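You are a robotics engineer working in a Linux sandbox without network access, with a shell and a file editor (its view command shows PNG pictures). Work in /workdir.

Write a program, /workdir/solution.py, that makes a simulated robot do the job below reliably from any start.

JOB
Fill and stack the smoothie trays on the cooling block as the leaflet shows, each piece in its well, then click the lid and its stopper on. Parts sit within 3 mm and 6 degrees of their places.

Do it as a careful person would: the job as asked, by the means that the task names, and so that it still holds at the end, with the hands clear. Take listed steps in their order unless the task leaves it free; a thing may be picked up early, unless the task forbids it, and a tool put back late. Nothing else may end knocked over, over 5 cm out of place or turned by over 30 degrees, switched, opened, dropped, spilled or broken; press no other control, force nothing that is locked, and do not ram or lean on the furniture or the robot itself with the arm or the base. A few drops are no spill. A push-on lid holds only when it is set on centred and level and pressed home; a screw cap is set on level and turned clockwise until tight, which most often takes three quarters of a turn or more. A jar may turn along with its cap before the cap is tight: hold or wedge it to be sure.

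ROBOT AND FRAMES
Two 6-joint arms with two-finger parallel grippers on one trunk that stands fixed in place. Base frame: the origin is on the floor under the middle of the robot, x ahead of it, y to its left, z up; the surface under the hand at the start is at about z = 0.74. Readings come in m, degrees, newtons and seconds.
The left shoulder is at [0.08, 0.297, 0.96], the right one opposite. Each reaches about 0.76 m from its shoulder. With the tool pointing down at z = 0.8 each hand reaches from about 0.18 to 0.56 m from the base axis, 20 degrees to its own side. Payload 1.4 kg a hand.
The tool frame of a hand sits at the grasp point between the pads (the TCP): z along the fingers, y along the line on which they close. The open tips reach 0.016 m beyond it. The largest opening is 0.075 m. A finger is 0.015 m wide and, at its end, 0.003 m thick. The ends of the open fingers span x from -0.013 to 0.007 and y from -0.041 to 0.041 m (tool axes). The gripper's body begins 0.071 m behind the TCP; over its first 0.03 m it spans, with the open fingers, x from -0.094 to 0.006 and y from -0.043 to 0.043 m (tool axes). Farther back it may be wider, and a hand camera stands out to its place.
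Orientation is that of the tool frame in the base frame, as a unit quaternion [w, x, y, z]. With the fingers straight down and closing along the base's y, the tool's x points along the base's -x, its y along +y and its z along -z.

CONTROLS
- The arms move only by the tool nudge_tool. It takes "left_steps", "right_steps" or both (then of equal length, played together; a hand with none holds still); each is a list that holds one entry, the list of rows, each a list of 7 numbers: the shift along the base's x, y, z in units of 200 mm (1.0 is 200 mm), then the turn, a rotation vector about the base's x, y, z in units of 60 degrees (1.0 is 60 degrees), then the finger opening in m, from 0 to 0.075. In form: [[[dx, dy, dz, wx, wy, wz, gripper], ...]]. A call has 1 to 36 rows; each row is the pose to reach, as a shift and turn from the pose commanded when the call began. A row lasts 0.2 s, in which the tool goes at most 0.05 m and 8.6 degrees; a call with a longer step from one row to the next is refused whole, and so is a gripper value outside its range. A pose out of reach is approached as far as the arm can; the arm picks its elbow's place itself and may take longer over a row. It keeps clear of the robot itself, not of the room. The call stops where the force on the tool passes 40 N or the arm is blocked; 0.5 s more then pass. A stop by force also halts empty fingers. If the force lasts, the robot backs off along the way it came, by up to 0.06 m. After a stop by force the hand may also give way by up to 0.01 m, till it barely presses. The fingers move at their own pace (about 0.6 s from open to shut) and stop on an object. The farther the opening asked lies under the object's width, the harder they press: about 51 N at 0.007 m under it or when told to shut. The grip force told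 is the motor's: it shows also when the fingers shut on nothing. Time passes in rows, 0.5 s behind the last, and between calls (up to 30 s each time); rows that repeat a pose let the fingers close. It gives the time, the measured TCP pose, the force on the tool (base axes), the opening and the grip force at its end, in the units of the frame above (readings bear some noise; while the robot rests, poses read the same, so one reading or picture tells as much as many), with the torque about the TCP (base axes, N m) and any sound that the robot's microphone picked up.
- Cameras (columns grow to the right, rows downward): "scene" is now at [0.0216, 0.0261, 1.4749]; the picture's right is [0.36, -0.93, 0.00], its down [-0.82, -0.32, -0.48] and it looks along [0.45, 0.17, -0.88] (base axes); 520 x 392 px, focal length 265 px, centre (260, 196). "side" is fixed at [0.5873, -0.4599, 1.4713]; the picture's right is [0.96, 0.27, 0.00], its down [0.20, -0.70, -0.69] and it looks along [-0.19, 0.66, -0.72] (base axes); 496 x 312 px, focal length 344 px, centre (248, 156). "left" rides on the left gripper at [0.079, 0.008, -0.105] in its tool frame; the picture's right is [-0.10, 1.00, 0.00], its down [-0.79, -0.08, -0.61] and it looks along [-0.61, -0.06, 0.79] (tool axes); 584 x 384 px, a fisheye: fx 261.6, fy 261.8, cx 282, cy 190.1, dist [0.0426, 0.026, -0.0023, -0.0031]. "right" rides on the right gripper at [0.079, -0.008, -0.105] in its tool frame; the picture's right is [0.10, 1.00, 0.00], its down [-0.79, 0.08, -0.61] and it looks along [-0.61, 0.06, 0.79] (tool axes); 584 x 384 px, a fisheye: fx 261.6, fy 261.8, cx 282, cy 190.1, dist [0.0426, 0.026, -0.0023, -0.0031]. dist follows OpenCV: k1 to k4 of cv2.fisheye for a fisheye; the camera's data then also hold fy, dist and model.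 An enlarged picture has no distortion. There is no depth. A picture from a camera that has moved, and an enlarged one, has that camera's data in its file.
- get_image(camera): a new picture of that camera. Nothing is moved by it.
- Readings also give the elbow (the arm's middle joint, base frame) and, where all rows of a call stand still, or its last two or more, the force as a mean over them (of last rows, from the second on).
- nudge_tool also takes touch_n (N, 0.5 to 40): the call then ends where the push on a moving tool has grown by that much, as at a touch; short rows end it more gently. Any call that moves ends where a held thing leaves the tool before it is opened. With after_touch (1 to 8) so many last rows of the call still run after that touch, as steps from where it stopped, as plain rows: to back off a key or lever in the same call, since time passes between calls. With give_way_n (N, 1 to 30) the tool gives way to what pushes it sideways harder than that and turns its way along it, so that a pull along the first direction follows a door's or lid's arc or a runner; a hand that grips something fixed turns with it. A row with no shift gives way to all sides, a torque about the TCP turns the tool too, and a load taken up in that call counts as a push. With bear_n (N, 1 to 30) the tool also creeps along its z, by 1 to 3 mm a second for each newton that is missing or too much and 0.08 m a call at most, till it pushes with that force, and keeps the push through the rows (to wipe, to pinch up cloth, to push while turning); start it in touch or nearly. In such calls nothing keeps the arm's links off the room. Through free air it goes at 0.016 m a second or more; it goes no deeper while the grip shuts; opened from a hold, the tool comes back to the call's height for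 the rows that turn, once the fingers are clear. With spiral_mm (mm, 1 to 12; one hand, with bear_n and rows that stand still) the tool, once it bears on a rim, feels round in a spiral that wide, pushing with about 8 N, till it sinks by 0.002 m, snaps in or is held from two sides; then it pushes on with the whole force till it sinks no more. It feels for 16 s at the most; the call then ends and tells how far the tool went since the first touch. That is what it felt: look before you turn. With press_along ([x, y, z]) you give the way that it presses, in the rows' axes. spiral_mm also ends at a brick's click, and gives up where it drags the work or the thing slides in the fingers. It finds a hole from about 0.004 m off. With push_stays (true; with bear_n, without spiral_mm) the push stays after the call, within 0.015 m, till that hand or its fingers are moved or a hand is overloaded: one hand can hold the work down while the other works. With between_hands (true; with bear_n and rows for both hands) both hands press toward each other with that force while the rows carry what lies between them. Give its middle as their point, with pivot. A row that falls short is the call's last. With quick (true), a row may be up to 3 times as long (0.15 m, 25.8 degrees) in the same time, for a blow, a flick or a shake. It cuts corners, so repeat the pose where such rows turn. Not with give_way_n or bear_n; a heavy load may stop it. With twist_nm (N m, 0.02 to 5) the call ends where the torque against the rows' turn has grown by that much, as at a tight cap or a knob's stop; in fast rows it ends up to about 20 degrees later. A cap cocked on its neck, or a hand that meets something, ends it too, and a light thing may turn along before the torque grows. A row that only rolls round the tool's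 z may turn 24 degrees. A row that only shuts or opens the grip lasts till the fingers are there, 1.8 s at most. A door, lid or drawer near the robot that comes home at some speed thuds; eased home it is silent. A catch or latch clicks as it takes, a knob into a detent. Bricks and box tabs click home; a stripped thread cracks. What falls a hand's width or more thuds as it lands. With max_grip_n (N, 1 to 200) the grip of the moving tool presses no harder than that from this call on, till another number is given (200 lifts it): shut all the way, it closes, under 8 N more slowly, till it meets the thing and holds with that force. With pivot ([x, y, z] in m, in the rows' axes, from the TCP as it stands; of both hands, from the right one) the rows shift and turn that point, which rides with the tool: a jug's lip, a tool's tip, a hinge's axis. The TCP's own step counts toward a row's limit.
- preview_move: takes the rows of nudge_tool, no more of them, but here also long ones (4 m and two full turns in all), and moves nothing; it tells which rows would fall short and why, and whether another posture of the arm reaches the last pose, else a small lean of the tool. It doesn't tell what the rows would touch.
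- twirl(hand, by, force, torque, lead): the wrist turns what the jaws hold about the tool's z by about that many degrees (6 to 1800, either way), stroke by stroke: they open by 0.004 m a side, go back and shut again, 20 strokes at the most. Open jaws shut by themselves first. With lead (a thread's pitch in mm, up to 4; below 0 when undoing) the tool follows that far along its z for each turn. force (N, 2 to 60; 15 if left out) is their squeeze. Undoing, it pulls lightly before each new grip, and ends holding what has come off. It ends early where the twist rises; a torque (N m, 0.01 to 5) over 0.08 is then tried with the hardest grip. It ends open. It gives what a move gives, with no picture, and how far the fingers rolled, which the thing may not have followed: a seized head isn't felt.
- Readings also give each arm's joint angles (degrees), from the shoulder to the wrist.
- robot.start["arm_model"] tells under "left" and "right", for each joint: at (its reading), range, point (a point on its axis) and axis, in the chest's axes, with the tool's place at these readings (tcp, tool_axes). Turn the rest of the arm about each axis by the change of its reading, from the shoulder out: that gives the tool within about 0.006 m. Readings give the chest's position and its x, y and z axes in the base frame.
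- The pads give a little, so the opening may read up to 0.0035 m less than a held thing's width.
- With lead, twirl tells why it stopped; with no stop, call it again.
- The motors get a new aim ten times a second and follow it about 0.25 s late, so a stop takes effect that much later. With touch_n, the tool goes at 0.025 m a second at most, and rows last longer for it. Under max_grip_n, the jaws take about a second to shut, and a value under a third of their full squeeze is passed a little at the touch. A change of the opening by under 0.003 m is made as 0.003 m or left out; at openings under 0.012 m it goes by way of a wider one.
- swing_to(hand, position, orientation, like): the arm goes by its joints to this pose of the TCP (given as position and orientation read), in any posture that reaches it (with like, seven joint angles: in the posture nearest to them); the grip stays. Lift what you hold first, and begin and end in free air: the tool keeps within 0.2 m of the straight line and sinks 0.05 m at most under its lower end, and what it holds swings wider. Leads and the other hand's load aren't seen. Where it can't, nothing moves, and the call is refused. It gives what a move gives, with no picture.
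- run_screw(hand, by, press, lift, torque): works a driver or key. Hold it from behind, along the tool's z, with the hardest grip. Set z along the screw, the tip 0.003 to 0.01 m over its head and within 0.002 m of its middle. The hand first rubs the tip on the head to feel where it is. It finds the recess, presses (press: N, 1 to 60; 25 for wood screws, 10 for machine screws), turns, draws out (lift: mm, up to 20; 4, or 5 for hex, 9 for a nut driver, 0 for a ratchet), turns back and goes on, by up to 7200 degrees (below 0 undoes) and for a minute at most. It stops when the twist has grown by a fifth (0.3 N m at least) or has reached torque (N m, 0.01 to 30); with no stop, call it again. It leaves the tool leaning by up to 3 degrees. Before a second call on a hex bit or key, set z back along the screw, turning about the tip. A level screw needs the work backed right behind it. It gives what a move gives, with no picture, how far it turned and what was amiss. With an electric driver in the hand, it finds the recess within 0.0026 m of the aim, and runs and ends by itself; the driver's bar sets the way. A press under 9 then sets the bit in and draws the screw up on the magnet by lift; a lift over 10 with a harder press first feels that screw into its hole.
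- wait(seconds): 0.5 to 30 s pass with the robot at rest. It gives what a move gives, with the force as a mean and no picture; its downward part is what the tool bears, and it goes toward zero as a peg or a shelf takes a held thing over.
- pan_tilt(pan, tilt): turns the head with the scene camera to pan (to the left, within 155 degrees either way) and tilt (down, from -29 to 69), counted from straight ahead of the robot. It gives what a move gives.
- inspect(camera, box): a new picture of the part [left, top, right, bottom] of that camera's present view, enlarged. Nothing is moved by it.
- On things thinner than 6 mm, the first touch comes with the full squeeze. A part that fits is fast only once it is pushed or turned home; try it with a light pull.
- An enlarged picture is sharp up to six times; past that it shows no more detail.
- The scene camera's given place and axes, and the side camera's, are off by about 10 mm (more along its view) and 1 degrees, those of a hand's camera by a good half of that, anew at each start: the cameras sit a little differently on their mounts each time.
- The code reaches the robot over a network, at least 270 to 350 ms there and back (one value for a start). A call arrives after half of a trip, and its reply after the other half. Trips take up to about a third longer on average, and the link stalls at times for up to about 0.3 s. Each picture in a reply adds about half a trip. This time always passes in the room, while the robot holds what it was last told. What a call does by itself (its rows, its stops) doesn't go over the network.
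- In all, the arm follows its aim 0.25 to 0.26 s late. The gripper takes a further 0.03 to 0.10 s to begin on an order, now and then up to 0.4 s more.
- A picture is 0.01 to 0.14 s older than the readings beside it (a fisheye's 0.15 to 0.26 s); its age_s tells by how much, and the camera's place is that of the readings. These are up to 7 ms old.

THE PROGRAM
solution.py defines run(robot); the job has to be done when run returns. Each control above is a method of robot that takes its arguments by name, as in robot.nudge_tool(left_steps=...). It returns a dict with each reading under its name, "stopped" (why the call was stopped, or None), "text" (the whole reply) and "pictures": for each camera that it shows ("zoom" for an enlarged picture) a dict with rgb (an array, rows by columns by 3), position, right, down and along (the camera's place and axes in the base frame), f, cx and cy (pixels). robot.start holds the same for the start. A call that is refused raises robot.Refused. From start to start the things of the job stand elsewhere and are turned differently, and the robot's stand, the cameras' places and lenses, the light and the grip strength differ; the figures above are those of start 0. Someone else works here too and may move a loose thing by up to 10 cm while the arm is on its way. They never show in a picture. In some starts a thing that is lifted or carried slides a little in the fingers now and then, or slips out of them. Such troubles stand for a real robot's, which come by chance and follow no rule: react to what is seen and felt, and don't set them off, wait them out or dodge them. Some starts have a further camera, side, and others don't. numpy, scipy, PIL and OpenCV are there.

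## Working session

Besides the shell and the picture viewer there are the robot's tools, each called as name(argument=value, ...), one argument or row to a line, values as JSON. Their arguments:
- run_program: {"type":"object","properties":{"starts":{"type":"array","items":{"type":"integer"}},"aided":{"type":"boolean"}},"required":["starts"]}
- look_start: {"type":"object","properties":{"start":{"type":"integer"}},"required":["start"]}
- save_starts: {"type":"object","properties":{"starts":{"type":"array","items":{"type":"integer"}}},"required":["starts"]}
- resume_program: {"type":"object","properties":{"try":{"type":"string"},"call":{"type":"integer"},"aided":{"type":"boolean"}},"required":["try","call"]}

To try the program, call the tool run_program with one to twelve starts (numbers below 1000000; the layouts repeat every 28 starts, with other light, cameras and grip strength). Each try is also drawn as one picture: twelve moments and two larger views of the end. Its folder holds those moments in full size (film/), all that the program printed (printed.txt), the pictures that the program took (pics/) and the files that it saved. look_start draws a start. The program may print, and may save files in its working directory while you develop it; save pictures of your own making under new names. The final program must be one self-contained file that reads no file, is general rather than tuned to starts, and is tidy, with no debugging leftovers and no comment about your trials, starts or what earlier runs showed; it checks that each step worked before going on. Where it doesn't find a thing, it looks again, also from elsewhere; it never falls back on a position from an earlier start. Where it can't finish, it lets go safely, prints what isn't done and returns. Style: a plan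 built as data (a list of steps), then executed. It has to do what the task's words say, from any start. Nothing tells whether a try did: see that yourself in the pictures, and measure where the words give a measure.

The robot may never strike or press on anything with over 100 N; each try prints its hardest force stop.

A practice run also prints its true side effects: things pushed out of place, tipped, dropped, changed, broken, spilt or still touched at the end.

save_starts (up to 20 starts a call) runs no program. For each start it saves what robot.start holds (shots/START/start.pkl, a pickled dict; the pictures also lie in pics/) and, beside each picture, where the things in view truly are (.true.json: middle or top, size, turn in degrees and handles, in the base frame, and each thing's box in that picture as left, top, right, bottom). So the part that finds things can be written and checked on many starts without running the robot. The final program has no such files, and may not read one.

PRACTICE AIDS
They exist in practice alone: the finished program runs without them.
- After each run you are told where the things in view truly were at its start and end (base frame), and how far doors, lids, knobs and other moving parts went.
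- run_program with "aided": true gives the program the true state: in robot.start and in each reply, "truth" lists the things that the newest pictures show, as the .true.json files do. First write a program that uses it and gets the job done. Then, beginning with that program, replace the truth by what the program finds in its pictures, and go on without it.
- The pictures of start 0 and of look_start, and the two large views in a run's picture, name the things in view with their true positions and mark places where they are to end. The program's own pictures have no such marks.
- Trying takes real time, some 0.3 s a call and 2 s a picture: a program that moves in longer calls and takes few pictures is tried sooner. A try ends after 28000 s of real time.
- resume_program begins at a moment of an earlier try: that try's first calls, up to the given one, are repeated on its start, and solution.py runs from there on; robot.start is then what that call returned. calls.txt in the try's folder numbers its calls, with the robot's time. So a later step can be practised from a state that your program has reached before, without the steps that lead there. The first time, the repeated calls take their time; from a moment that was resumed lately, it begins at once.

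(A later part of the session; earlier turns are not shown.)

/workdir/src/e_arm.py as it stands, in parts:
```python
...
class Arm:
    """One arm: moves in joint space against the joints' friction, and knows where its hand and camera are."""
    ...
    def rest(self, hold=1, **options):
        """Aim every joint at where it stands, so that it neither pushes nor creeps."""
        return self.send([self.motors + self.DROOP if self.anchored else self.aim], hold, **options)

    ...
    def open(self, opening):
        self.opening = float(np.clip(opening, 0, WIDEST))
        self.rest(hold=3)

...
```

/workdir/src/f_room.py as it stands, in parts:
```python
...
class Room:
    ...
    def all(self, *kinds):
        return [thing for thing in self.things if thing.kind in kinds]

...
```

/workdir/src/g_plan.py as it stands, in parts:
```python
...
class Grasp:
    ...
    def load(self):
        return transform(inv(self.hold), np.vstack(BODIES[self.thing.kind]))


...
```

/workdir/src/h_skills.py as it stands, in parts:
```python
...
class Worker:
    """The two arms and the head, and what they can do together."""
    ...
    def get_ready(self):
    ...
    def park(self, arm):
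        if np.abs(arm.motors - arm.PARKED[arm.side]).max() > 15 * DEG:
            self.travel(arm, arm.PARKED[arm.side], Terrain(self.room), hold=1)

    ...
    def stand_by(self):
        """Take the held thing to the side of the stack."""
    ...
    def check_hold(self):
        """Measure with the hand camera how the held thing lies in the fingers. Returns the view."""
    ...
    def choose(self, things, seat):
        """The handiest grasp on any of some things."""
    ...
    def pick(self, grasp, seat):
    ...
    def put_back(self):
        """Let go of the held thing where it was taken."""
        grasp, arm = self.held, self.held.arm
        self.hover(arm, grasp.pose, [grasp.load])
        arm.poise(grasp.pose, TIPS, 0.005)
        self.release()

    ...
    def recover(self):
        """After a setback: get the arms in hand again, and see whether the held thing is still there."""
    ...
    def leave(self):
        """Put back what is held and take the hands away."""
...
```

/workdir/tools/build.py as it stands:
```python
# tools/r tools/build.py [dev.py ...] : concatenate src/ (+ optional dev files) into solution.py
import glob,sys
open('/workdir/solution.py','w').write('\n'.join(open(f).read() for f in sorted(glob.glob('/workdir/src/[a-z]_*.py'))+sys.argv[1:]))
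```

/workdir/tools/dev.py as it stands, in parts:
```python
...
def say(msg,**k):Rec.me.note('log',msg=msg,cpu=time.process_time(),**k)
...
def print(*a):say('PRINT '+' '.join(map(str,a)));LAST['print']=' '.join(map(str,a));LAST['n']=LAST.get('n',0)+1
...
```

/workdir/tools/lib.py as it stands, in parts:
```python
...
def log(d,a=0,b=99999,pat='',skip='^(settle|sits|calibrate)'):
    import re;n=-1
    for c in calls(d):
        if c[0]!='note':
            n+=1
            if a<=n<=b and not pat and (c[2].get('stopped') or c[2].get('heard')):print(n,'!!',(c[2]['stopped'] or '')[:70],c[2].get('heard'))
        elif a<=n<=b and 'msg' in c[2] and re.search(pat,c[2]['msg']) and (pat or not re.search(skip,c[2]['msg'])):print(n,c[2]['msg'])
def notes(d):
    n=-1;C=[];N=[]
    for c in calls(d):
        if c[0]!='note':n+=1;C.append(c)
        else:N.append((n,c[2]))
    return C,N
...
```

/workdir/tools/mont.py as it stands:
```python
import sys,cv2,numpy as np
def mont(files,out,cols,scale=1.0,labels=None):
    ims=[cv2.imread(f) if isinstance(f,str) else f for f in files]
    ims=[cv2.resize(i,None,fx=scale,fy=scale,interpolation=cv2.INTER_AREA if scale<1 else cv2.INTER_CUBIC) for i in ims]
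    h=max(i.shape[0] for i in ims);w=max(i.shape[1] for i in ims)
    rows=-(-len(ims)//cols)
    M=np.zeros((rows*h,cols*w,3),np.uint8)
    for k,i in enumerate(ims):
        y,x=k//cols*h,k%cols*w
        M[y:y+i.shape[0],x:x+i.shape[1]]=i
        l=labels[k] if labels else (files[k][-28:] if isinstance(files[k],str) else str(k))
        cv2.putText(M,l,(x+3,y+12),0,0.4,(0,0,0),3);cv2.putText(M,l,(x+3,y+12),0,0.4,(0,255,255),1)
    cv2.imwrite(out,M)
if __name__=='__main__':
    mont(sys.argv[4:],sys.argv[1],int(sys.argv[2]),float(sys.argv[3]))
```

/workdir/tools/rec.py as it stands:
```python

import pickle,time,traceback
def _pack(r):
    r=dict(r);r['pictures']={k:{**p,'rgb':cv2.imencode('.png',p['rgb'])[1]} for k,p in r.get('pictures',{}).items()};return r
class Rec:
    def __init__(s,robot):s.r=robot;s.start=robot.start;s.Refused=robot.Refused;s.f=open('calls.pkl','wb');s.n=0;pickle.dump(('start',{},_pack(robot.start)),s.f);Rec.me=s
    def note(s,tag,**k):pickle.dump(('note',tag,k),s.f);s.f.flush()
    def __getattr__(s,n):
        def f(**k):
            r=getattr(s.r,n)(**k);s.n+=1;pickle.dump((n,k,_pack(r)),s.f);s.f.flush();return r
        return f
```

```bash
cd /workdir && cat > tools/t23.py <<'E'
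from t19 import *
def soft(d):
    C,N=notes(d);kind=None;R=[]
    for n,k in N:
        m=k.get('msg','')
        if m.startswith('approach'):kind=m.split()[2];h=m.split()[1];w=float(m.split(' w ')[1].split()[0]);tilt=float(m.split('tilt ')[1].split()[0])
        if m.startswith('shut') and kind in('banana','date'):
            g0=[c[2][h+'_finger_gap'] for c in C[:n] if h+'_finger_gap' in c[2]][-1];S=[]
            for c in C[n:]:
                if c[0]=='nudge_tool' and h+'_steps' in c[1]:
                    if c[1][h+'_steps'][0][-1][-1]>w:break
                    S.append((c[2][h+'_finger_gap']*1e3,c[2][h+'_finger_force']))
            t0=[c[2]['time_s'] for c in C[:n] if 'time_s' in c[2]][-1]
            R.append((d,n,kind,w,g0*1e3,np.array(S),tilt,C[n][2]['time_s']-t0))
    return R
if __name__=='__main__':
    R=[r for p in sys.argv[1:] for d in sorted(glob.glob(f'runs/{p}*')) for r in soft(d[5:])];pickle.dump(R,open('/tmp/soft.pkl','wb'))
E
tools/r tools/t23.py 028 030 031 032 039; tools/r <<'E'
from lib import *
R=pickle.load(open('/tmp/soft.pkl','rb'))
for d in dict.fromkeys(r[0] for r in R):
    print(d[:3],d[9:].ljust(3),*[f"{r[2][0].upper() if r[3]==.04 else r[2][0]}{r[5][0,1]:.1f}"+('*' if (r[5][:,0].min()<r[5][0,0]-1.5 or r[5][:,1].min()<.25) and r[5][:,0].min()>5 or (len(r[5])>1 and r[5][1,1]<.25) else '')+('v' if r[5][:,0].min()<5 else '') for r in R if r[0]==d and r[5][0,0]>5])
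E
```

```text
028 10  d4.3 d3.6 d5.5 D2.5 d2.1 b2.0 b3.1 b1.7 b3.5 b3.8 b3.8 b2.3 d1.9 d3.4 d0.7 d4.1 D2.0 D4.1 D1.1 d5.5 d3.8 d4.4 D3.4 D1.9 b4.4
028 26  d3.3 d4.1 b2.5 b1.9 b2.8 b1.6 b5.2 b3.2 b3.0 d3.5 d1.8 d4.3 b1.9 b1.2 b2.8
028 5   d1.1 d1.0 d2.7 b1.8 b2.9 b2.3 b0.5* b2.3 d3.7 d3.1 d5.7 D5.1 d5.4 D4.4 d5.9 b2.9
028 7   d0.8 d3.1 b0.9 b2.4 b2.5
030 119 d3.4 d4.9 b1.9 b1.9 b0.9 b2.9 b3.0 d5.8 d3.3 d4.6 D1.9 d2.7 b1.8
030 4   d3.9 D1.9 b1.8 b3.0 b2.3 b3.2 b3.0 b2.0 b3.2 d2.6 d3.0 d4.0 d4.9 b2.2 b0.8
032 11  d2.9 d2.5 b1.8 b3.1 b2.2
032 14  d3.3 d4.0 d2.2 b0.8* b3.2 b1.9 b2.6 b0.9 d5.3 d0.7* d2.4 d2.7 b3.1 b1.9
032 15  d2.5 d3.3 b2.5 b3.2 b2.7
032 16  d5.6 d1.0 b3.1 b2.1 b2.1 b1.7 b2.7 d5.2 D2.9 b2.5
032 17  d3.1 d2.0 b1.9 b3.1 b1.5 b1.6 b2.4 d2.4 d2.4 d4.3 b3.1
032 19  d3.6 d3.6 d5.5 b3.8 b2.4 b1.7 b3.2 b2.0 b3.5 d3.5 d4.2 d2.4 b7.0
032 20  d3.8 d1.9 b1.1 b2.1 b2.6 b1.3 b3.6 d3.0 D2.4 d1.8 b1.6 b3.0
032 22  d3.8 d1.5 b2.1 b2.6 b5.4 b5.5 b2.2 d1.3
032 27  d2.8 d1.8 d0.8 b2.7 b2.0 b2.9
032 4   d1.1 d2.3 b2.8 b3.3 b2.1 b2.2 b3.1 b2.8 b1.8 d4.5 d1.3 d4.8 d3.4 b2.8 b1.8
032 6   d3.3 d2.3 b0.6 b3.4 b2.0 b1.6 b2.8 b3.4 d3.3 d7.4 d2.7 b3.3* b1.4
032 9   d3.1 d3.3 D2.2 D4.2 b2.4 b2.4 b3.1 b2.3v b2.1 b4.0 b2.6 b3.6* d3.3 d6.0 D1.4 b4.2
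039 148 d0.9 d3.1 d3.6 b2.3 b2.5 b2.8 b1.1 b1.9 b0.9 b4.3 b3.6 d2.7 d1.6 b1.6
039 149 d1.0 d4.3 D0.7 D3.8 D2.8 b1.8 b3.2 b2.6 b3.5 b2.8 d3.1 d3.5 D1.6 b3.5
039 151 d3.2 d1.8 b2.1 b3.2 b1.6 b2.8 b1.0* b1.9 b3.0 d3.2 D2.2 d1.7 D1.2 b1.9 b3.5
039 153 d3.2 D2.4 b4.0 b2.1 b3.1 b1.5 b2.9 d3.5 d0.8 d6.4*v D3.5 D1.6 D1.9 D2.2 D3.1 D1.7 D3.2 D6.0 D1.2 D3.2 D6.3* D2.4
039 155 d2.9 d0.7 d5.0*v d2.2 b2.4 b3.0 b1.8 b1.4 b2.2 b3.2 D3.3 D0.8 D3.7 D1.4 D2.9 d3.9v d1.4 d5.5*v D5.1*v D5.5*v
039 158 d3.0 d3.4 d2.2 b1.4 b2.9 b0.5 b2.9 b2.9 b2.0 b2.4 b2.6 d5.3 d3.2 d1.9 d3.7 b2.1
039 161 d3.3 d3.4 d2.6 b2.1 b3.3 b2.2 b2.7 b2.2 D1.6 d3.7
039 162 d2.8 d1.8 b1.7 b2.9 b2.0 b5.9*v b2.4 b1.6 b3.3 b0.9 b1.7*v b3.3 b1.2 b2.7 b1.4 d3.3 D1.8 D2.6 d1.8 b0.5 b3.7 b1.2 b0.2* b2.2 b4.8 b4.4v
039 163 d3.8 d4.6 b3.0 b5.8*v b2.4 b2.1 b3.2 b1.7 b3.5 b2.5 b3.2 d3.7 D3.4 d6.2*v D19.0 d4.7 d2.1 D3.0 D6.1*v D1.2 d5.7 d2.4
039 164 d3.3 d2.5 b2.1 b1.7 b3.0 b1.8 b2.6 b2.1 b1.7 d0.8 d1.8 d1.5 d3.1 b1.2
039 165 d3.5v d2.3 d3.5 b2.4 b1.7 b1.5 b2.4 b2.4 b3.0 b1.5 D3.0 d4.3
039 167 d2.8 d4.6*v D2.2 D1.3 D2.8 d4.2 D2.1 d2.2 d1.2 b1.8 b2.6 b1.9 b3.2 b2.9 b1.5 b2.9 D2.8 D5.1*v D1.9 d4.7*v D1.4 D3.1 D2.4 D2.6
```

```bash
cd /workdir && tools/r <<'E'
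from t19 import *
R=pickle.load(open('/tmp/soft.pkl','rb'))
for r in R:
    S=r[5]
    if r[0][:3]!='039' and S[0,0]>5 and (np.ptp(S[:,0])>.55 or S[:,1].max()>6.5 or S[:,1].min()<.25):print(r[0],r[1],r[2],f'tilt {r[6]:.0f} from {r[4]:.1f}',*[f'{g:.1f}/{f}' for g,f in S[:14]])
E
```

```text
028_start5 130 date tilt 0 from 31.4 19.6/1.0 18.9/3.9 18.9/3.9 18.9/3.9 18.9/4.2 18.9/3.8 18.9/4.1 18.9/3.7
028_start5 437 banana tilt 0 from 41.8 30.0/0.5 30.0/1.3 30.0/1.2 30.0/0.8 30.0/1.3 30.0/0.9 30.0/0.7 30.0/0.2
032_start14 194 banana tilt 0 from 42.3 30.4/0.8 25.5/4.8 26.6/5.9 26.6/5.7 26.6/5.6 26.6/5.3 26.6/5.5 26.6/5.3 26.6/5.3 26.6/5.5 26.6/5.1
032_start14 624 date tilt 0 from 31.5 19.6/0.7 17.8/19.5 18.5/5.7 18.5/5.1 18.5/5.3 18.5/5.8 18.5/5.4 18.5/5.5 18.5/5.7 18.5/5.5 18.5/5.7 18.5/5.5 18.5/5.0 18.5/5.2
032_start19 672 banana tilt 0 from 42.4 28.0/7.0 28.4/5.7 28.4/5.4 28.4/5.9 28.4/6.4 28.4/5.7 28.4/5.8 28.4/5.6
032_start6 643 date tilt 0 from 31.3 18.9/3.3 18.9/3.6 18.1/5.7 18.1/5.8 18.1/6.2 18.1/5.5 18.1/6.6 18.1/6.4 18.1/5.5 18.1/6.2 18.1/6.4 18.1/5.7 18.1/5.5
032_start6 684 date tilt 0 from 29.4 18.1/7.4 18.1/6.5 18.1/6.1 18.1/6.2 18.4/6.1 18.4/6.0 18.1/5.7 18.1/6.1 18.1/5.8 18.1/6.2 18.1/6.0 18.1/5.6 18.1/5.3 18.4/6.6
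032_start6 749 banana tilt 0 from 41.6 29.2/3.3 29.2/3.1 25.7/5.7 25.7/5.9 25.7/5.9 25.7/6.3 25.7/5.5 25.7/5.8 25.7/6.0 25.7/5.6 25.7/6.0 25.7/6.2
032_start9 338 banana tilt 0 from 42.2 29.4/2.3 29.4/2.1 0.0/7.7 0.0/28.0 0.0/27.8 0.0/28.2
032_start9 642 banana tilt 0 from 41.6 29.1/3.6 29.1/3.3 25.9/4.6 26.6/5.9 26.6/5.7 26.6/5.4 26.6/5.4
```

```bash
cd /workdir && cat tools/x6.py && cat > tools/x7.py <<'E'
def experiment(robot):
    def go(seq,**k):
        rows=[[0,0,0,0,0,0,o/1e3] for o in seq];r=robot.nudge_tool(left_steps=[rows],**k)
        return f"{seq[-1]:.1f}>{r['left_finger_gap']*1e3:.1f}/{r['left_finger_force']}"
    for lim in (200,1):
        for sign in (-1,1):
            out=[]
            for d in (.2,.4,.7,1,1.4,2,2.6,3.2,4,5,7):
                go([50]*2,max_grip_n=200);a=go([40]*3,max_grip_n=200);out.append(a[4:9]+' '+go([40+sign*d]*5,max_grip_n=lim)+go([40+sign*d]*2)[4:])
            say(f'lim {lim} '+' | '.join(out))
    out=[]
    for t in (29.5,29,28.5,28,27.5,27,26.5,26,25.5,25,24):
        go([52]*2,max_grip_n=200);go([40]*3,max_grip_n=200);out.append(go([t]*9,max_grip_n=1))
    say('shut to '+' '.join(out))
E
tools/r tools/build.py tools/rec.py tools/dev.py tools/x7.py
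```

```text
def experiment(robot):
    w=Worker(robot);w.get_ready();sh=Arm.shut;off=[0]
    def shut(a,f):
        sh(a,f);g,F=a.gap,a.grip_force;a.opening=a.gap-off[0];a.rest(hold=1);say(f'FIX off {off[0]*1e3:.1f}: {g*1e3:.1f}/{F} -> {a.gap*1e3:.1f}/{a.grip_force}')

    for i,t in enumerate(w.room.all("banana")[:1]+w.room.all("date")[:1]):
        off[0]=[.0004,.0008,.0012,.0018,.0025][i%5]
        try:
            w.recover();w.pick(w.choose([t],None),None);a=w.held.arm;s=f'{a.gap*1e3:.1f}/{a.grip_force}'
            w.stand_by();say(f'FIX {t.kind} lifted {s} carried {a.gap*1e3:.1f}/{a.grip_force}');w.put_back();w.park(a)
        except Setback as e:print(e);w.leave()
```

run_program(
  starts=[6],
  aided=true,
)

```text
start 6: the program ran to its end; ended at 346 s after 209 calls; force stops 0; side effects: none; picture: runs/040_start6/film.png
truly, at the start (base frame, m): cooling block middle [0.339, 0.123, 0.755], turned -170.0 degrees; yellow freezer tray middle [0.453, 0.503, 0.768], turned -90.0 degrees; banana round middle [0.332, -0.187, 0.76], turned 10.0 degrees; banana round middle [0.421, -0.257, 0.76], turned -120.0 degrees; banana round middle [0.332, -0.072, 0.76], turned 11.0 degrees; large date middle [0.278, -0.05, 0.758], turned 160.0 degrees; large date middle [0.38, -0.103, 0.758], turned -79.0 degrees; green freezer tray middle [0.417, 0.315, 0.768], turned 0.0 degrees; banana round middle [0.332, -0.018, 0.76], turned 11.0 degrees; dried apricot middle [0.277, -0.131, 0.758], turned -10.0 degrees; banana round middle [0.276, -0.24, 0.76], turned -16.0 degrees; brazil nut middle [0.332, -0.26, 0.758], turned 116.0 degrees; brazil nut middle [0.386, -0.188, 0.758], turned 1.0 degrees; pink freezer tray middle [0.293, 0.504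, 0.768], turned -90.0 degrees; dried apricot middle [0.222, -0.105, 0.751], turned 56.0 degrees; banana round middle [0.276, -0.184, 0.76], turned -11.0 degrees
truly, at the end (base frame, m): cooling block middle [0.339, 0.123, 0.755], turned -170.0 degrees; yellow freezer tray middle [0.453, 0.503, 0.768], turned -90.0 degrees; banana round middle [0.332, -0.187, 0.76], turned 10.0 degrees; banana round middle [0.421, -0.257, 0.76], turned -120.0 degrees; banana round middle [0.332, -0.072, 0.76], turned 11.0 degrees; large date middle [0.278, -0.05, 0.758], turned 160.0 degrees; large date middle [0.38, -0.103, 0.758], turned -79.0 degrees; green freezer tray middle [0.417, 0.315, 0.768], turned 0.0 degrees; banana round middle [0.332, -0.018, 0.76], turned 11.0 degrees; dried apricot middle [0.277, -0.131, 0.758], turned -10.0 degrees; banana round middle [0.276, -0.24, 0.76], turned -16.0 degrees; brazil nut middle [0.332, -0.26, 0.758], turned 116.0 degrees; brazil nut middle [0.386, -0.188, 0.758], turned 1.0 degrees; pink freezer tray middle [0.293, 0.504, 0.768], turned -90.0 degrees; dried apricot middle [0.222, -0.105, 0.751], turned 56.0 degrees; banana round middle [0.276, -0.184, 0.76], turned -11.0 degrees
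cpu 1 prints None
```

```bash
cd /workdir && tools/r <<'E'
from t19 import *
log('040_start6')
C,N=notes('040_start6')
print(C[3][2]['text'][:900]);print(C[95][2]['text'][:400])
E
```

```text
44 lim 200 >40.0 39.8>40.0/0.0>40.0/0.1 | >40.0 39.6>40.0/0.1>40.0/0.1 | >40.0 39.3>40.0/0.0>40.0/0.0 | >40.0 39.0>40.0/0.1>40.0/0.2 | >40.0 38.6>40.0/0.1>40.0/0.0 | >40.0 38.0>37.0/0.2>37.0/0.0 | >40.0 37.4>37.0/0.0>37.0/0.0 | >40.0 36.8>37.0/0.0>37.0/0.0 | >40.0 36.0>35.9/0.2>35.9/0.2 | >40.0 35.0>35.1/0.1>35.1/0.0 | >40.0 33.0>32.9/0.0>32.9/0.1
88 lim 200 >40.0 40.2>40.0/0.0>40.0/0.0 | >40.0 40.4>40.0/0.0>40.0/0.1 | >40.0 40.7>40.0/0.2>40.0/0.1 | >40.0 41.0>40.0/0.0>40.0/0.1 | >40.0 41.4>40.0/0.1>40.0/0.1 | >40.0 42.0>42.9/0.0>42.9/0.0 | >40.0 42.6>42.9/0.1>42.9/0.0 | >40.0 43.2>42.9/0.0>42.9/0.2 | >40.0 44.0>44.0/0.0>44.0/0.0 | >40.0 45.0>45.1/0.1>45.1/0.1 | >40.0 47.0>47.0/0.0>47.0/0.0
132 lim 1 >40.0 39.8>40.0/0.0>40.0/0.0 | >40.0 39.6>40.0/0.1>40.0/0.1 | >40.0 39.3>37.0/0.1>40.0/0.0 | >40.0 39.0>37.0/0.1>36.7/0.1 | >39.7 38.6>38.9/0.1>38.9/0.2 | >39.7 38.0>36.7/0.0>36.7/0.0 | >39.7 37.4>36.7/0.1>36.7/0.1 | >39.7 36.8>35.9/0.1>35.9/0.1 | >39.7 36.0>35.9/0.1>35.9/0.0 | >39.7 35.0>35.6/1.7>32.7/0.0 | >39.7 33.0>32.7/0.2>32.7/0.1
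176 lim 1 >39.7 40.2>39.7/0.2>39.7/0.0 | >39.7 40.4>39.7/0.0>39.7/0.0 | >39.7 40.7>39.7/0.0>39.7/0.0 | >39.7 41.0>39.7/0.1>39.7/0.1 | >39.7 41.4>39.7/0.1>39.7/0.0 | >39.7 42.0>39.7/0.1>39.7/0.1 | >39.7 42.6>42.9/0.0>42.9/0.2 | >39.7 43.2>42.9/0.2>42.9/0.0 | >39.7 44.0>43.7/0.0>43.7/0.0 | >39.7 45.0>44.8/0.0>44.8/0.0 | >39.7 47.0>46.7/0.1>46.7/0.0
209 shut to 29.5>29.7/0.1 29.0>26.7/0.1 28.5>26.7/0.1 28.0>26.7/0.1 27.5>27.8/0.1 27.0>26.7/0.0 26.5>26.7/0.1 26.0>26.7/0.0 25.5>23.8/0.2 25.0>23.8/0.1 24.0>23.8/0.2
time_s: 4.6
left_position: [0.2625, 0.0812, 0.993]
left_orientation: [0.005, 0.005, 1.0, -0.001]
left_contact_force: [0.4, 0.2, -1.1]
left_mean force: [0.08, 0.0, 0.0]
left_torque: [0.03, 0.0, 0.01]
left_finger_gap: 0.04
left_finger_force: 0.0
left_joint angles: [41.8, 12.3, 0.0, 87.8, 79.4, 90.3, 41.3]
left_elbow: [0.117, 0.249, 1.2179]
right_position: [0.341, -0.1973, 0.9629]
right_orientation: [-0.001, -0.004, 1.0, 0.005]
right_contact_force: [0.0, -0.6, -0.7]
right_mean force: [0.06, -0.2, 0.17]
right_torque: [-0.01, -0.02, 0.03]
right_finger_gap: 0.0751
right_finger_force: 0.0
right_joint angles: [17.3, 15.1, 0.0, 91.3, 73.6, 89.4, 16.8]
right_elbow: [0.1449, -0.274, 1.2149]
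left joints allow a turn about the tool's z of: [170.0, -70.0]
chest position: [0.0, -0.0, 0.9601]
chest axes: [[1.0, 0.0, 0.0], [0.0, 1.0, 0.0], [0.0, 0.0, 1.0]]
head pan, tilt: [19.0, 64.4]
time_s: 146.1
left_position: [0.2624, 0.0809, 0.9932]
left_orientation: [0.005, 0.005, 1.0, -0.001]
left_contact_force: [0.0, -0.4, -0.9]
left_mean force: [0.33, 0.12, -0.01]
left_torque: [0.01, 0.0, 0.01]
left_finger_gap: 0.04
left_finger_force: 0.1
left_joint angles: [41.9, 12.3, 0.0, 87.8, 79.4, 90.3, 41.3]
left_elbow: [0.117, 0.249, 1.2179]
right_position: [0.341, -0.1973, 0.9629]
right_orient
```

```bash
cd /workdir && cat > tools/x7.py <<'E'
def experiment(robot):
    w=Worker(robot);w.get_ready();sh=Arm.shut;off=[0]
    def shut(a,f):
        sh(a,f);g,F=a.gap,a.grip_force
        if F>=1:a.opening=a.gap-F/7300-off[0];a.rest(hold=2,max_grip_n=200);say(f'FIX off {off[0]*1e3:.1f}: {g*1e3:.1f}/{F} -> {a.gap*1e3:.1f}/{a.grip_force}')
    Arm.shut=shut
    for i,t in enumerate(w.room.all("banana")[:6]+w.room.all("date")[:4]):
        off[0]=[0,.0007][i%2]
        try:
            w.recover();w.pick(w.choose([t],None),None);a=w.held.arm;s=f'{a.gap*1e3:.1f}/{a.grip_force}'
            w.stand_by();w.check_hold();say(f'FIX {t.kind} lifted {s} carried {a.gap*1e3:.1f}/{a.grip_force}');w.put_back();w.park(a)
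        except Setback as e:print(e);w.leave()
E
tools/r tools/build.py tools/rec.py tools/dev.py tools/x7.py
```

```text
(no output)
```

run_program(
  starts=[6,9,158,162,165],
  aided=true,
)

```text
start 6: the program ran to its end; ended at 503 s after 213 calls; force stops 0; side effects: pack yellow date broken; pack pink banana broken; picture: runs/041_start6/film.png
truly, at the start (base frame, m): cooling block middle [0.339, 0.123, 0.755], turned -170.0 degrees; yellow freezer tray middle [0.453, 0.503, 0.768], turned -90.0 degrees; banana round middle [0.332, -0.187, 0.76], turned 10.0 degrees; banana round middle [0.421, -0.257, 0.76], turned -120.0 degrees; banana round middle [0.332, -0.072, 0.76], turned 11.0 degrees; large date middle [0.278, -0.05, 0.758], turned 160.0 degrees; large date middle [0.38, -0.103, 0.758], turned -79.0 degrees; green freezer tray middle [0.417, 0.315, 0.768], turned 0.0 degrees; banana round middle [0.332, -0.018, 0.76], turned 11.0 degrees; dried apricot middle [0.277, -0.131, 0.758], turned -10.0 degrees; banana round middle [0.276, -0.24, 0.76], turned -16.0 degrees; brazil nut middle [0.332, -0.26, 0.758], turned 116.0 degrees; brazil nut middle [0.386, -0.188, 0.758], turned 1.0 degrees; pink freezer tray middle [0.293, 0.504, 0.768], turned -90.0 degrees; dried apricot middle [0.222, -0.105, 0.751], turned 56.0 degrees; banana round middle [0.276, -0.184, 0.76], turned -11.0 degrees
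truly, at the end (base frame, m): cooling block middle [0.339, 0.123, 0.755], turned -170.0 degrees; yellow freezer tray middle [0.453, 0.503, 0.768], turned -90.0 degrees; banana round middle [0.333, -0.187, 0.76], turned 10.0 degrees; banana round middle [0.364, -0.227, 0.76], turned -119.0 degrees; banana round middle [0.33, -0.071, 0.76], turned 11.0 degrees; large date middle [0.279, -0.05, 0.758], turned 160.0 degrees; large date middle [0.371, -0.107, 0.758], turned -78.0 degrees; green freezer tray middle [0.417, 0.315, 0.768], turned 0.0 degrees; banana round middle [0.332, -0.018, 0.76], turned 11.0 degrees; dried apricot middle [0.277, -0.131, 0.758], turned -10.0 degrees; banana round middle [0.275, -0.241, 0.76], turned -16.0 degrees; brazil nut middle [0.332, -0.26, 0.758], turned 116.0 degrees; brazil nut middle [0.386, -0.188, 0.758], turned 1.0 degrees; pink freezer tray middle [0.293, 0.504, 0.768], turned -90.0 degrees; dried apricot middle [0.221, -0.105, 0.751], turned 56.0 degrees; banana round middle [0.274, -0.185, 0.76], turned -13.0 degrees
cpu 11 prints 3 the right arm did not get there: stopped in row 3 (right hand): the he

start 9: the program ran to its end; ended at 573 s after 234 calls; force stops 0; side effects: pack yellow banana broken; pack green banana broken; pack pink date is still touched; picture: runs/041_start9/film.png
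truly, at the start (base frame, m): cooling block middle [0.553, 0.241, 0.755], turned -97.0 degrees; yellow freezer tray middle [0.575, 0.62, 0.768], turned -90.0 degrees; banana round middle [0.432, -0.087, 0.76], turned 10.0 degrees; banana round middle [0.429, -0.029, 0.76], turned 13.0 degrees; banana round middle [0.384, 0.131, 0.75], turned -9.0 degrees; large date middle [0.484, -0.03, 0.758], turned -8.0 degrees; large date middle [0.485, 0.027, 0.758], turned 0.0 degrees; green freezer tray middle [0.54, 0.432, 0.768], turned 0.0 degrees; banana round middle [0.432, 0.082, 0.76], turned 11.0 degrees; dried apricot middle [0.409, 0.02, 0.758], turned 174.0 degrees; banana round middle [0.336, -0.143, 0.76], turned -4.0 degrees; brazil nut middle [0.516, -0.141, 0.758], turned -146.0 degrees; brazil nut middle [0.486, -0.088, 0.758], turned 1.0 degrees; pink freezer tray middle [0.415, 0.62, 0.768], turned -90.0 degrees; dried apricot middle [0.345, 0.03, 0.758], turned -142.0 degrees; banana round middle [0.376, -0.084, 0.76], turned -11.0 degrees
truly, at the end (base frame, m): cooling block middle [0.553, 0.241, 0.755], turned -97.0 degrees; yellow freezer tray middle [0.575, 0.62, 0.768], turned -90.0 degrees; banana round middle [0.43, -0.088, 0.76], turned 10.0 degrees; banana round middle [0.429, -0.029, 0.76], turned 13.0 degrees; banana round middle [0.381, 0.131, 0.75], turned -9.0 degrees; large date middle [0.484, -0.03, 0.758], turned -7.0 degrees; large date middle [0.483, 0.026, 0.758], turned -1.0 degrees; green freezer tray middle [0.54, 0.432, 0.768], turned 0.0 degrees; banana round middle [0.432, 0.082, 0.76], turned 11.0 degrees; dried apricot middle [0.409, 0.02, 0.758], turned 174.0 degrees; banana round middle [0.321, -0.151, 0.755], turned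 -76.0 degrees; brazil nut middle [0.516, -0.141, 0.758], turned -146.0 degrees; brazil nut middle [0.486, -0.088, 0.758], turned 1.0 degrees; pink freezer tray middle [0.415, 0.62, 0.768], turned -90.0 degrees; dried apricot middle [0.345, 0.03, 0.758], turned -142.0 degrees; banana round middle [0.376, -0.085, 0.76], turned -9.0 degrees
cpu 17 prints 3 the right arm did not get there: stopped in row 3 (right hand): the he

start 158: the program ran to its end; ended at 462 s after 200 calls; force stops 0; side effects: pack yellow banana on the floor; pack green banana on the floor; pack yellow banana broken; pack pink date broken; pack pink date broken; picture: runs/041_start158/film.png
truly, at the start (base frame, m): cooling block middle [0.396, 0.142, 0.755], turned -162.0 degrees; yellow freezer tray middle [0.619, 0.515, 0.766], turned 77.0 degrees; banana round middle [0.447, -0.215, 0.76], turned 49.0 degrees; banana round middle [0.379, -0.129, 0.76], turned 13.0 degrees; banana round middle [0.382, -0.072, 0.76], turned 11.0 degrees; large date middle [0.44, -0.14, 0.758], turned 67.0 degrees; large date middle [0.435, -0.073, 0.758], turned 0.0 degrees; green freezer tray middle [0.49, 0.332, 0.768], turned 0.0 degrees; banana round middle [0.382, -0.018, 0.76], turned 11.0 degrees; dried apricot middle [0.327, -0.131, 0.758], turned -10.0 degrees; banana round middle [0.326, -0.24, 0.76], turned -16.0 degrees; brazil nut middle [0.606, -0.271, 0.758], turned 15.0 degrees; brazil nut middle [0.508, -0.24, 0.758], turned -102.0 degrees; pink freezer tray middle [0.365, 0.52, 0.768], turned -90.0 degrees; dried apricot middle [0.275, -0.06, 0.753], turned 73.0 degrees; banana round middle [0.275, -0.177, 0.755], turned -6.0 degrees
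truly, at the end (base frame, m): cooling block middle [0.396, 0.142, 0.755], turned -162.0 degrees; yellow freezer tray middle [0.631, 0.517, 0.765], turned 81.0 degrees; banana round middle [0.448, -0.216, 0.76], turned 49.0 degrees; banana round middle [0.378, -0.128, 0.76], turned 11.0 degrees; banana round middle [0.103, -0.392, 0.01], turned -172.0 degrees; large date middle [0.441, -0.142, 0.758], turned 66.0 degrees; large date middle [0.436, -0.072, 0.758], turned -1.0 degrees; green freezer tray middle [0.49, 0.332, 0.768], turned 0.0 degrees; banana round middle [0.04, -0.478, 0.01], turned -107.0 degrees; dried apricot middle [0.327, -0.131, 0.758], turned -10.0 degrees; banana round middle [0.327, -0.241, 0.76], turned -17.0 degrees; brazil nut middle [0.606, -0.271, 0.758], turned 15.0 degrees; brazil nut middle [0.508, -0.24, 0.758], turned -102.0 degrees; pink freezer tray middle [0.365, 0.52, 0.768], turned -90.0 degrees; dried apricot middle [0.275, -0.06, 0.753], turned 73.0 degrees; banana round middle [0.275, -0.177, 0.755], turned -8.0 degrees
cpu 18 prints 5 the right arm did not get there: stopped in row 3 (right hand): the he

start 162: the program ran to its end; ended at 517 s after 220 calls; force stops 0; side effects: pack green banana on the floor; pack yellow banana broken; pack pink banana broken; pack pink date is still touched; picture: runs/041_start162/film.png
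truly, at the start (base frame, m): cooling block middle [0.382, 0.123, 0.755], turned -167.0 degrees; yellow freezer tray middle [0.472, 0.518, 0.768], turned -90.0 degrees; banana round middle [0.332, -0.187, 0.76], turned 10.0 degrees; banana round middle [0.329, -0.129, 0.76], turned 13.0 degrees; banana round middle [0.332, -0.072, 0.76], turned 11.0 degrees; large date middle [0.384, -0.13, 0.758], turned -8.0 degrees; large date middle [0.385, -0.073, 0.758], turned 0.0 degrees; green freezer tray middle [0.406, 0.332, 0.768], turned -168.0 degrees; banana round middle [0.332, -0.018, 0.76], turned 11.0 degrees; dried apricot middle [0.277, -0.131, 0.758], turned -10.0 degrees; banana round middle [0.276, -0.24, 0.76], turned -16.0 degrees; brazil nut middle [0.45, -0.236, 0.758], turned 128.0 degrees; brazil nut middle [0.359, -0.252, 0.758], turned 73.0 degrees; pink freezer tray middle [0.312, 0.519, 0.768], turned -90.0 degrees; dried apricot middle [0.222, -0.115, 0.751], turned 44.0 degrees; banana round middle [0.276, -0.184, 0.76], turned -11.0 degrees
truly, at the end (base frame, m): cooling block middle [0.382, 0.123, 0.755], turned -167.0 degrees; yellow freezer tray middle [0.472, 0.518, 0.768], turned -90.0 degrees; banana round middle [0.332, -0.188, 0.76], turned 10.0 degrees; banana round middle [0.331, -0.129, 0.76], turned 14.0 degrees; banana round middle [0.331, -0.073, 0.76], turned 11.0 degrees; large date middle [0.385, -0.129, 0.758], turned -9.0 degrees; large date middle [0.385, -0.07, 0.758], turned 0.0 degrees; green freezer tray middle [0.406, 0.332, 0.768], turned -168.0 degrees; banana round middle [0.332, -0.017, 0.76], turned 10.0 degrees; dried apricot middle [0.277, -0.131, 0.758], turned -10.0 degrees; banana round middle [0.018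, -0.535, 0.01], turned -171.0 degrees; brazil nut middle [0.45, -0.236, 0.758], turned 128.0 degrees; brazil nut middle [0.359, -0.252, 0.758], turned 73.0 degrees; pink freezer tray middle [0.312, 0.519, 0.768], turned -90.0 degrees; dried apricot middle [0.222, -0.115, 0.751], turned 44.0 degrees; banana round middle [0.276, -0.184, 0.76], turned -11.0 degrees
cpu 11 prints 4 the right arm did not get there: stopped in row 3 (right hand): the he

start 165: the program ran to its end; ended at 569 s after 229 calls; force stops 0; side effects: pack yellow banana on the floor; pack pink date on the floor; pack yellow date broken; pack pink date broken; picture: runs/041_start165/film.png
truly, at the start (base frame, m): cooling block middle [0.463, 0.236, 0.755], turned -87.0 degrees; yellow freezer tray middle [0.514, 0.62, 0.768], turned -92.0 degrees; banana round middle [0.382, -0.087, 0.76], turned 10.0 degrees; banana round middle [0.379, -0.029, 0.76], turned 13.0 degrees; banana round middle [0.382, 0.028, 0.76], turned 11.0 degrees; large date middle [0.434, -0.03, 0.758], turned -8.0 degrees; large date middle [0.435, 0.027, 0.758], turned 0.0 degrees; green freezer tray middle [0.407, 0.416, 0.768], turned 175.0 degrees; banana round middle [0.382, 0.082, 0.76], turned 11.0 degrees; dried apricot middle [0.327, -0.031, 0.758], turned -10.0 degrees; banana round middle [0.336, -0.152, 0.76], turned 83.0 degrees; brazil nut middle [0.435, -0.14, 0.758], turned -1.0 degrees; brazil nut middle [0.436, -0.088, 0.758], turned 1.0 degrees; pink freezer tray middle [0.354, 0.625, 0.768], turned -92.0 degrees; dried apricot middle [0.324, 0.026, 0.758], turned -18.0 degrees; banana round middle [0.275, -0.089, 0.755], turned 173.0 degrees
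truly, at the end (base frame, m): cooling block middle [0.463, 0.236, 0.755], turned -87.0 degrees; yellow freezer tray middle [0.514, 0.62, 0.768], turned -92.0 degrees; banana round middle [0.381, -0.086, 0.76], turned 10.0 degrees; banana round middle [0.38, -0.03, 0.76], turned 13.0 degrees; banana round middle [0.074, -0.385, 0.01], turned 63.0 degrees; large date middle [0.428, -0.038, 0.758], turned -5.0 degrees; large date middle [0.432, 0.028, 0.758], turned -1.0 degrees; green freezer tray middle [0.407, 0.416, 0.768], turned 175.0 degrees; banana round middle [0.383, 0.081, 0.76], turned 11.0 degrees; dried apricot middle [0.327, -0.031, 0.758], turned -10.0 degrees; banana round middle [0.338, -0.152, 0.76], turned 83.0 degrees; brazil nut middle [0.435, -0.14, 0.758], turned -1.0 degrees; brazil nut middle [0.436, -0.088, 0.758], turned 1.0 degrees; pink freezer tray middle [0.354, 0.625, 0.768], turned -92.0 degrees; dried apricot middle [0.324, 0.026, 0.758], turned -18.0 degrees; banana round middle [0.274, -0.091, 0.755], turned 171.0 degrees
cpu 20 prints 3 the right arm did not get there: stopped in row 2 (right hand): the he
```

```bash
cd /workdir && tools/r <<'E'
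from t19 import *
for s in (6,9,158,162,165):
    d=f'041_start{s}';C,N=notes(d)
    print(s,' | '.join(f"{n} "+k['msg'].replace('FIX ','').replace('PRINT the ','').replace('arm did not get there: stopped in ','')[:48] for n,k in N if k.get('msg','').startswith(('FIX','PRINT'))))
E
```

```text
6 51 off 0.0: 29.4/2.5 -> 29.4/2.6 | 55 banana lifted 29.4/2.6 carried 29.4/2.1 | 65 banana is no longer where it was | 74 off 0.0: 29.7/2.0 -> 29.7/2.3 | 78 banana lifted 29.7/2.2 carried 29.7/1.9 | 92 off 0.7: 29.4/2.9 -> 28.1/0.1 | 95 right row 2 (right hand): the held thing left th | 110 off 0.0: 29.4/2.1 -> 29.4/2.8 | 114 banana lifted 29.4/2.9 carried 29.4/2.9 | 128 off 0.7: 29.7/2.2 -> 28.9/4.0 | 132 banana lifted 28.9/4.7 carried 28.9/4.0 | 150 off 0.0: 19.4/2.6 -> 19.4/2.2 | 154 date lifted 19.4/2.6 carried 19.2/2.6 | 169 right row 3 (right hand): the held thing left th | 185 off 0.0: 18.9/4.7 -> 18.9/4.5 | 189 date lifted 18.9/4.7 carried 18.9/4.8 | 203 off 0.7: 19.4/1.9 -> 18.9/4.2 | 207 date lifted 18.9/4.2 carried 18.9/4.6
9 53 off 0.0: 29.4/2.0 -> 29.4/1.5 | 57 banana lifted 29.4/1.9 carried 29.4/2.1 | 74 off 0.7: 29.8/2.2 -> 27.8/12.6 | 78 banana lifted 27.8/12.6 carried 27.8/12.6 | 94 off 0.0: 29.4/2.7 -> 29.4/2.6 | 98 banana lifted 29.4/2.7 carried 29.4/2.9 | 116 off 0.7: 29.8/2.0 -> 28.5/5.7 | 120 banana lifted 28.5/5.7 carried 28.5/5.6 | 137 off 0.0: 29.1/3.7 -> 28.5/0.1 | 140 off 0.0: 23.7/5.7 -> 23.7/5.3 | 142 fingers did not close on the banana | 153 right row 3 (right hand): the held thing left th | 169 off 0.0: 39.0/2.7 -> 39.0/2.9 | 173 date lifted 39.0/2.9 carried 39.0/2.8 | 191 off 0.7: 19.5/2.1 -> 18.6/6.1 | 195 date lifted 18.6/6.1 carried 18.6/6.2 | 212 off 0.0: 18.9/3.5 -> 18.9/4.6 | 216 date lifted 18.9/4.5 carried 18.9/4.6 | 231 right row 3 (right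 hand): the held thing left th
158 50 off 0.0: 29.4/2.2 -> 29.4/2.0 | 54 banana lifted 29.4/2.3 carried 29.4/2.6 | 68 right row 2 (right hand): the held thing left th | 79 off 0.0: 29.4/2.6 -> 29.4/2.5 | 83 banana lifted 29.4/1.6 carried 29.4/1.9 | 101 right row 3 (right hand): the held thing left th | 113 off 0.0: 29.0/3.3 -> 29.0/3.2 | 117 banana lifted 29.0/3.3 carried 29.0/3.0 | 134 right row 3 (right hand): the held thing left th | 146 off 0.0: 19.2/2.0 -> 19.2/1.7 | 150 date lifted 19.2/2.8 carried 19.2/1.8 | 165 right row 3 (right hand): the held thing left th | 178 off 0.0: 19.2/3.7 -> 19.2/3.0 | 182 date lifted 19.2/3.6 carried 19.2/3.1 | 197 right row 3 (right hand): the held thing left th
162 52 off 0.0: 29.4/2.2 -> 29.4/2.4 | 56 banana lifted 29.4/2.3 carried 29.4/1.8 | 73 right row 2 (right hand): the held thing left th | 85 off 0.0: 29.1/2.9 -> 29.1/3.4 | 89 banana lifted 29.1/3.5 carried 29.1/2.9 | 106 right row 1 (right hand): the held thing left th | 119 off 0.0: 29.4/2.8 -> 29.4/2.9 | 123 banana lifted 29.4/2.3 carried 29.4/2.8 | 137 off 0.7: 29.6/1.8 -> 29.1/0.1 | 140 off 0.7: 25.2/1.3 -> 24.4/3.2 | 142 fingers did not close on the banana | 155 off 0.0: 19.0/3.0 -> 19.0/3.5 | 159 date lifted 19.0/3.1 carried 19.0/3.1 | 174 off 0.7: 19.0/4.0 -> 18.5/5.8 | 178 date lifted 18.5/6.1 carried 18.5/5.6 | 194 off 0.0: 19.0/4.0 -> 18.7/4.2 | 198 date lifted 18.7/4.1 carried 18.7/4.9 | 217 right row 3 (right hand): the held thing left th
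165 54 off 0.0: 29.4/2.4 -> 29.4/2.5 | 58 banana lifted 29.4/2.9 carried 29.4/2.0 | 73 off 0.7: 29.7/1.7 -> 28.8/3.1 | 77 banana lifted 28.8/3.3 carried 28.8/2.8 | 95 off 0.0: 29.4/3.0 -> 29.4/2.5 | 99 banana lifted 29.4/2.5 carried 29.4/2.4 | 114 off 0.7: 29.7/2.2 -> 28.6/4.7 | 118 banana lifted 28.6/4.9 carried 28.6/4.9 | 133 off 0.0: 29.1/3.0 -> 29.1/3.4 | 137 banana lifted 29.1/3.4 carried 29.1/3.1 | 154 right row 3 (right hand): the held thing left th | 168 off 0.0: 38.6/3.3 -> 38.6/0.0 | 171 off 0.0: 35.0/2.8 -> 35.0/3.1 | 175 date lifted 35.0/2.9 carried 35.0/3.1 | 192 right row 3 (right hand): the held thing left th | 206 off 0.0: 19.3/2.8 -> 19.3/2.3 | 210 date lifted 19.3/2.8 carried 19.3/2.5 | 226 right row 2 (right hand): the held thing left th
```

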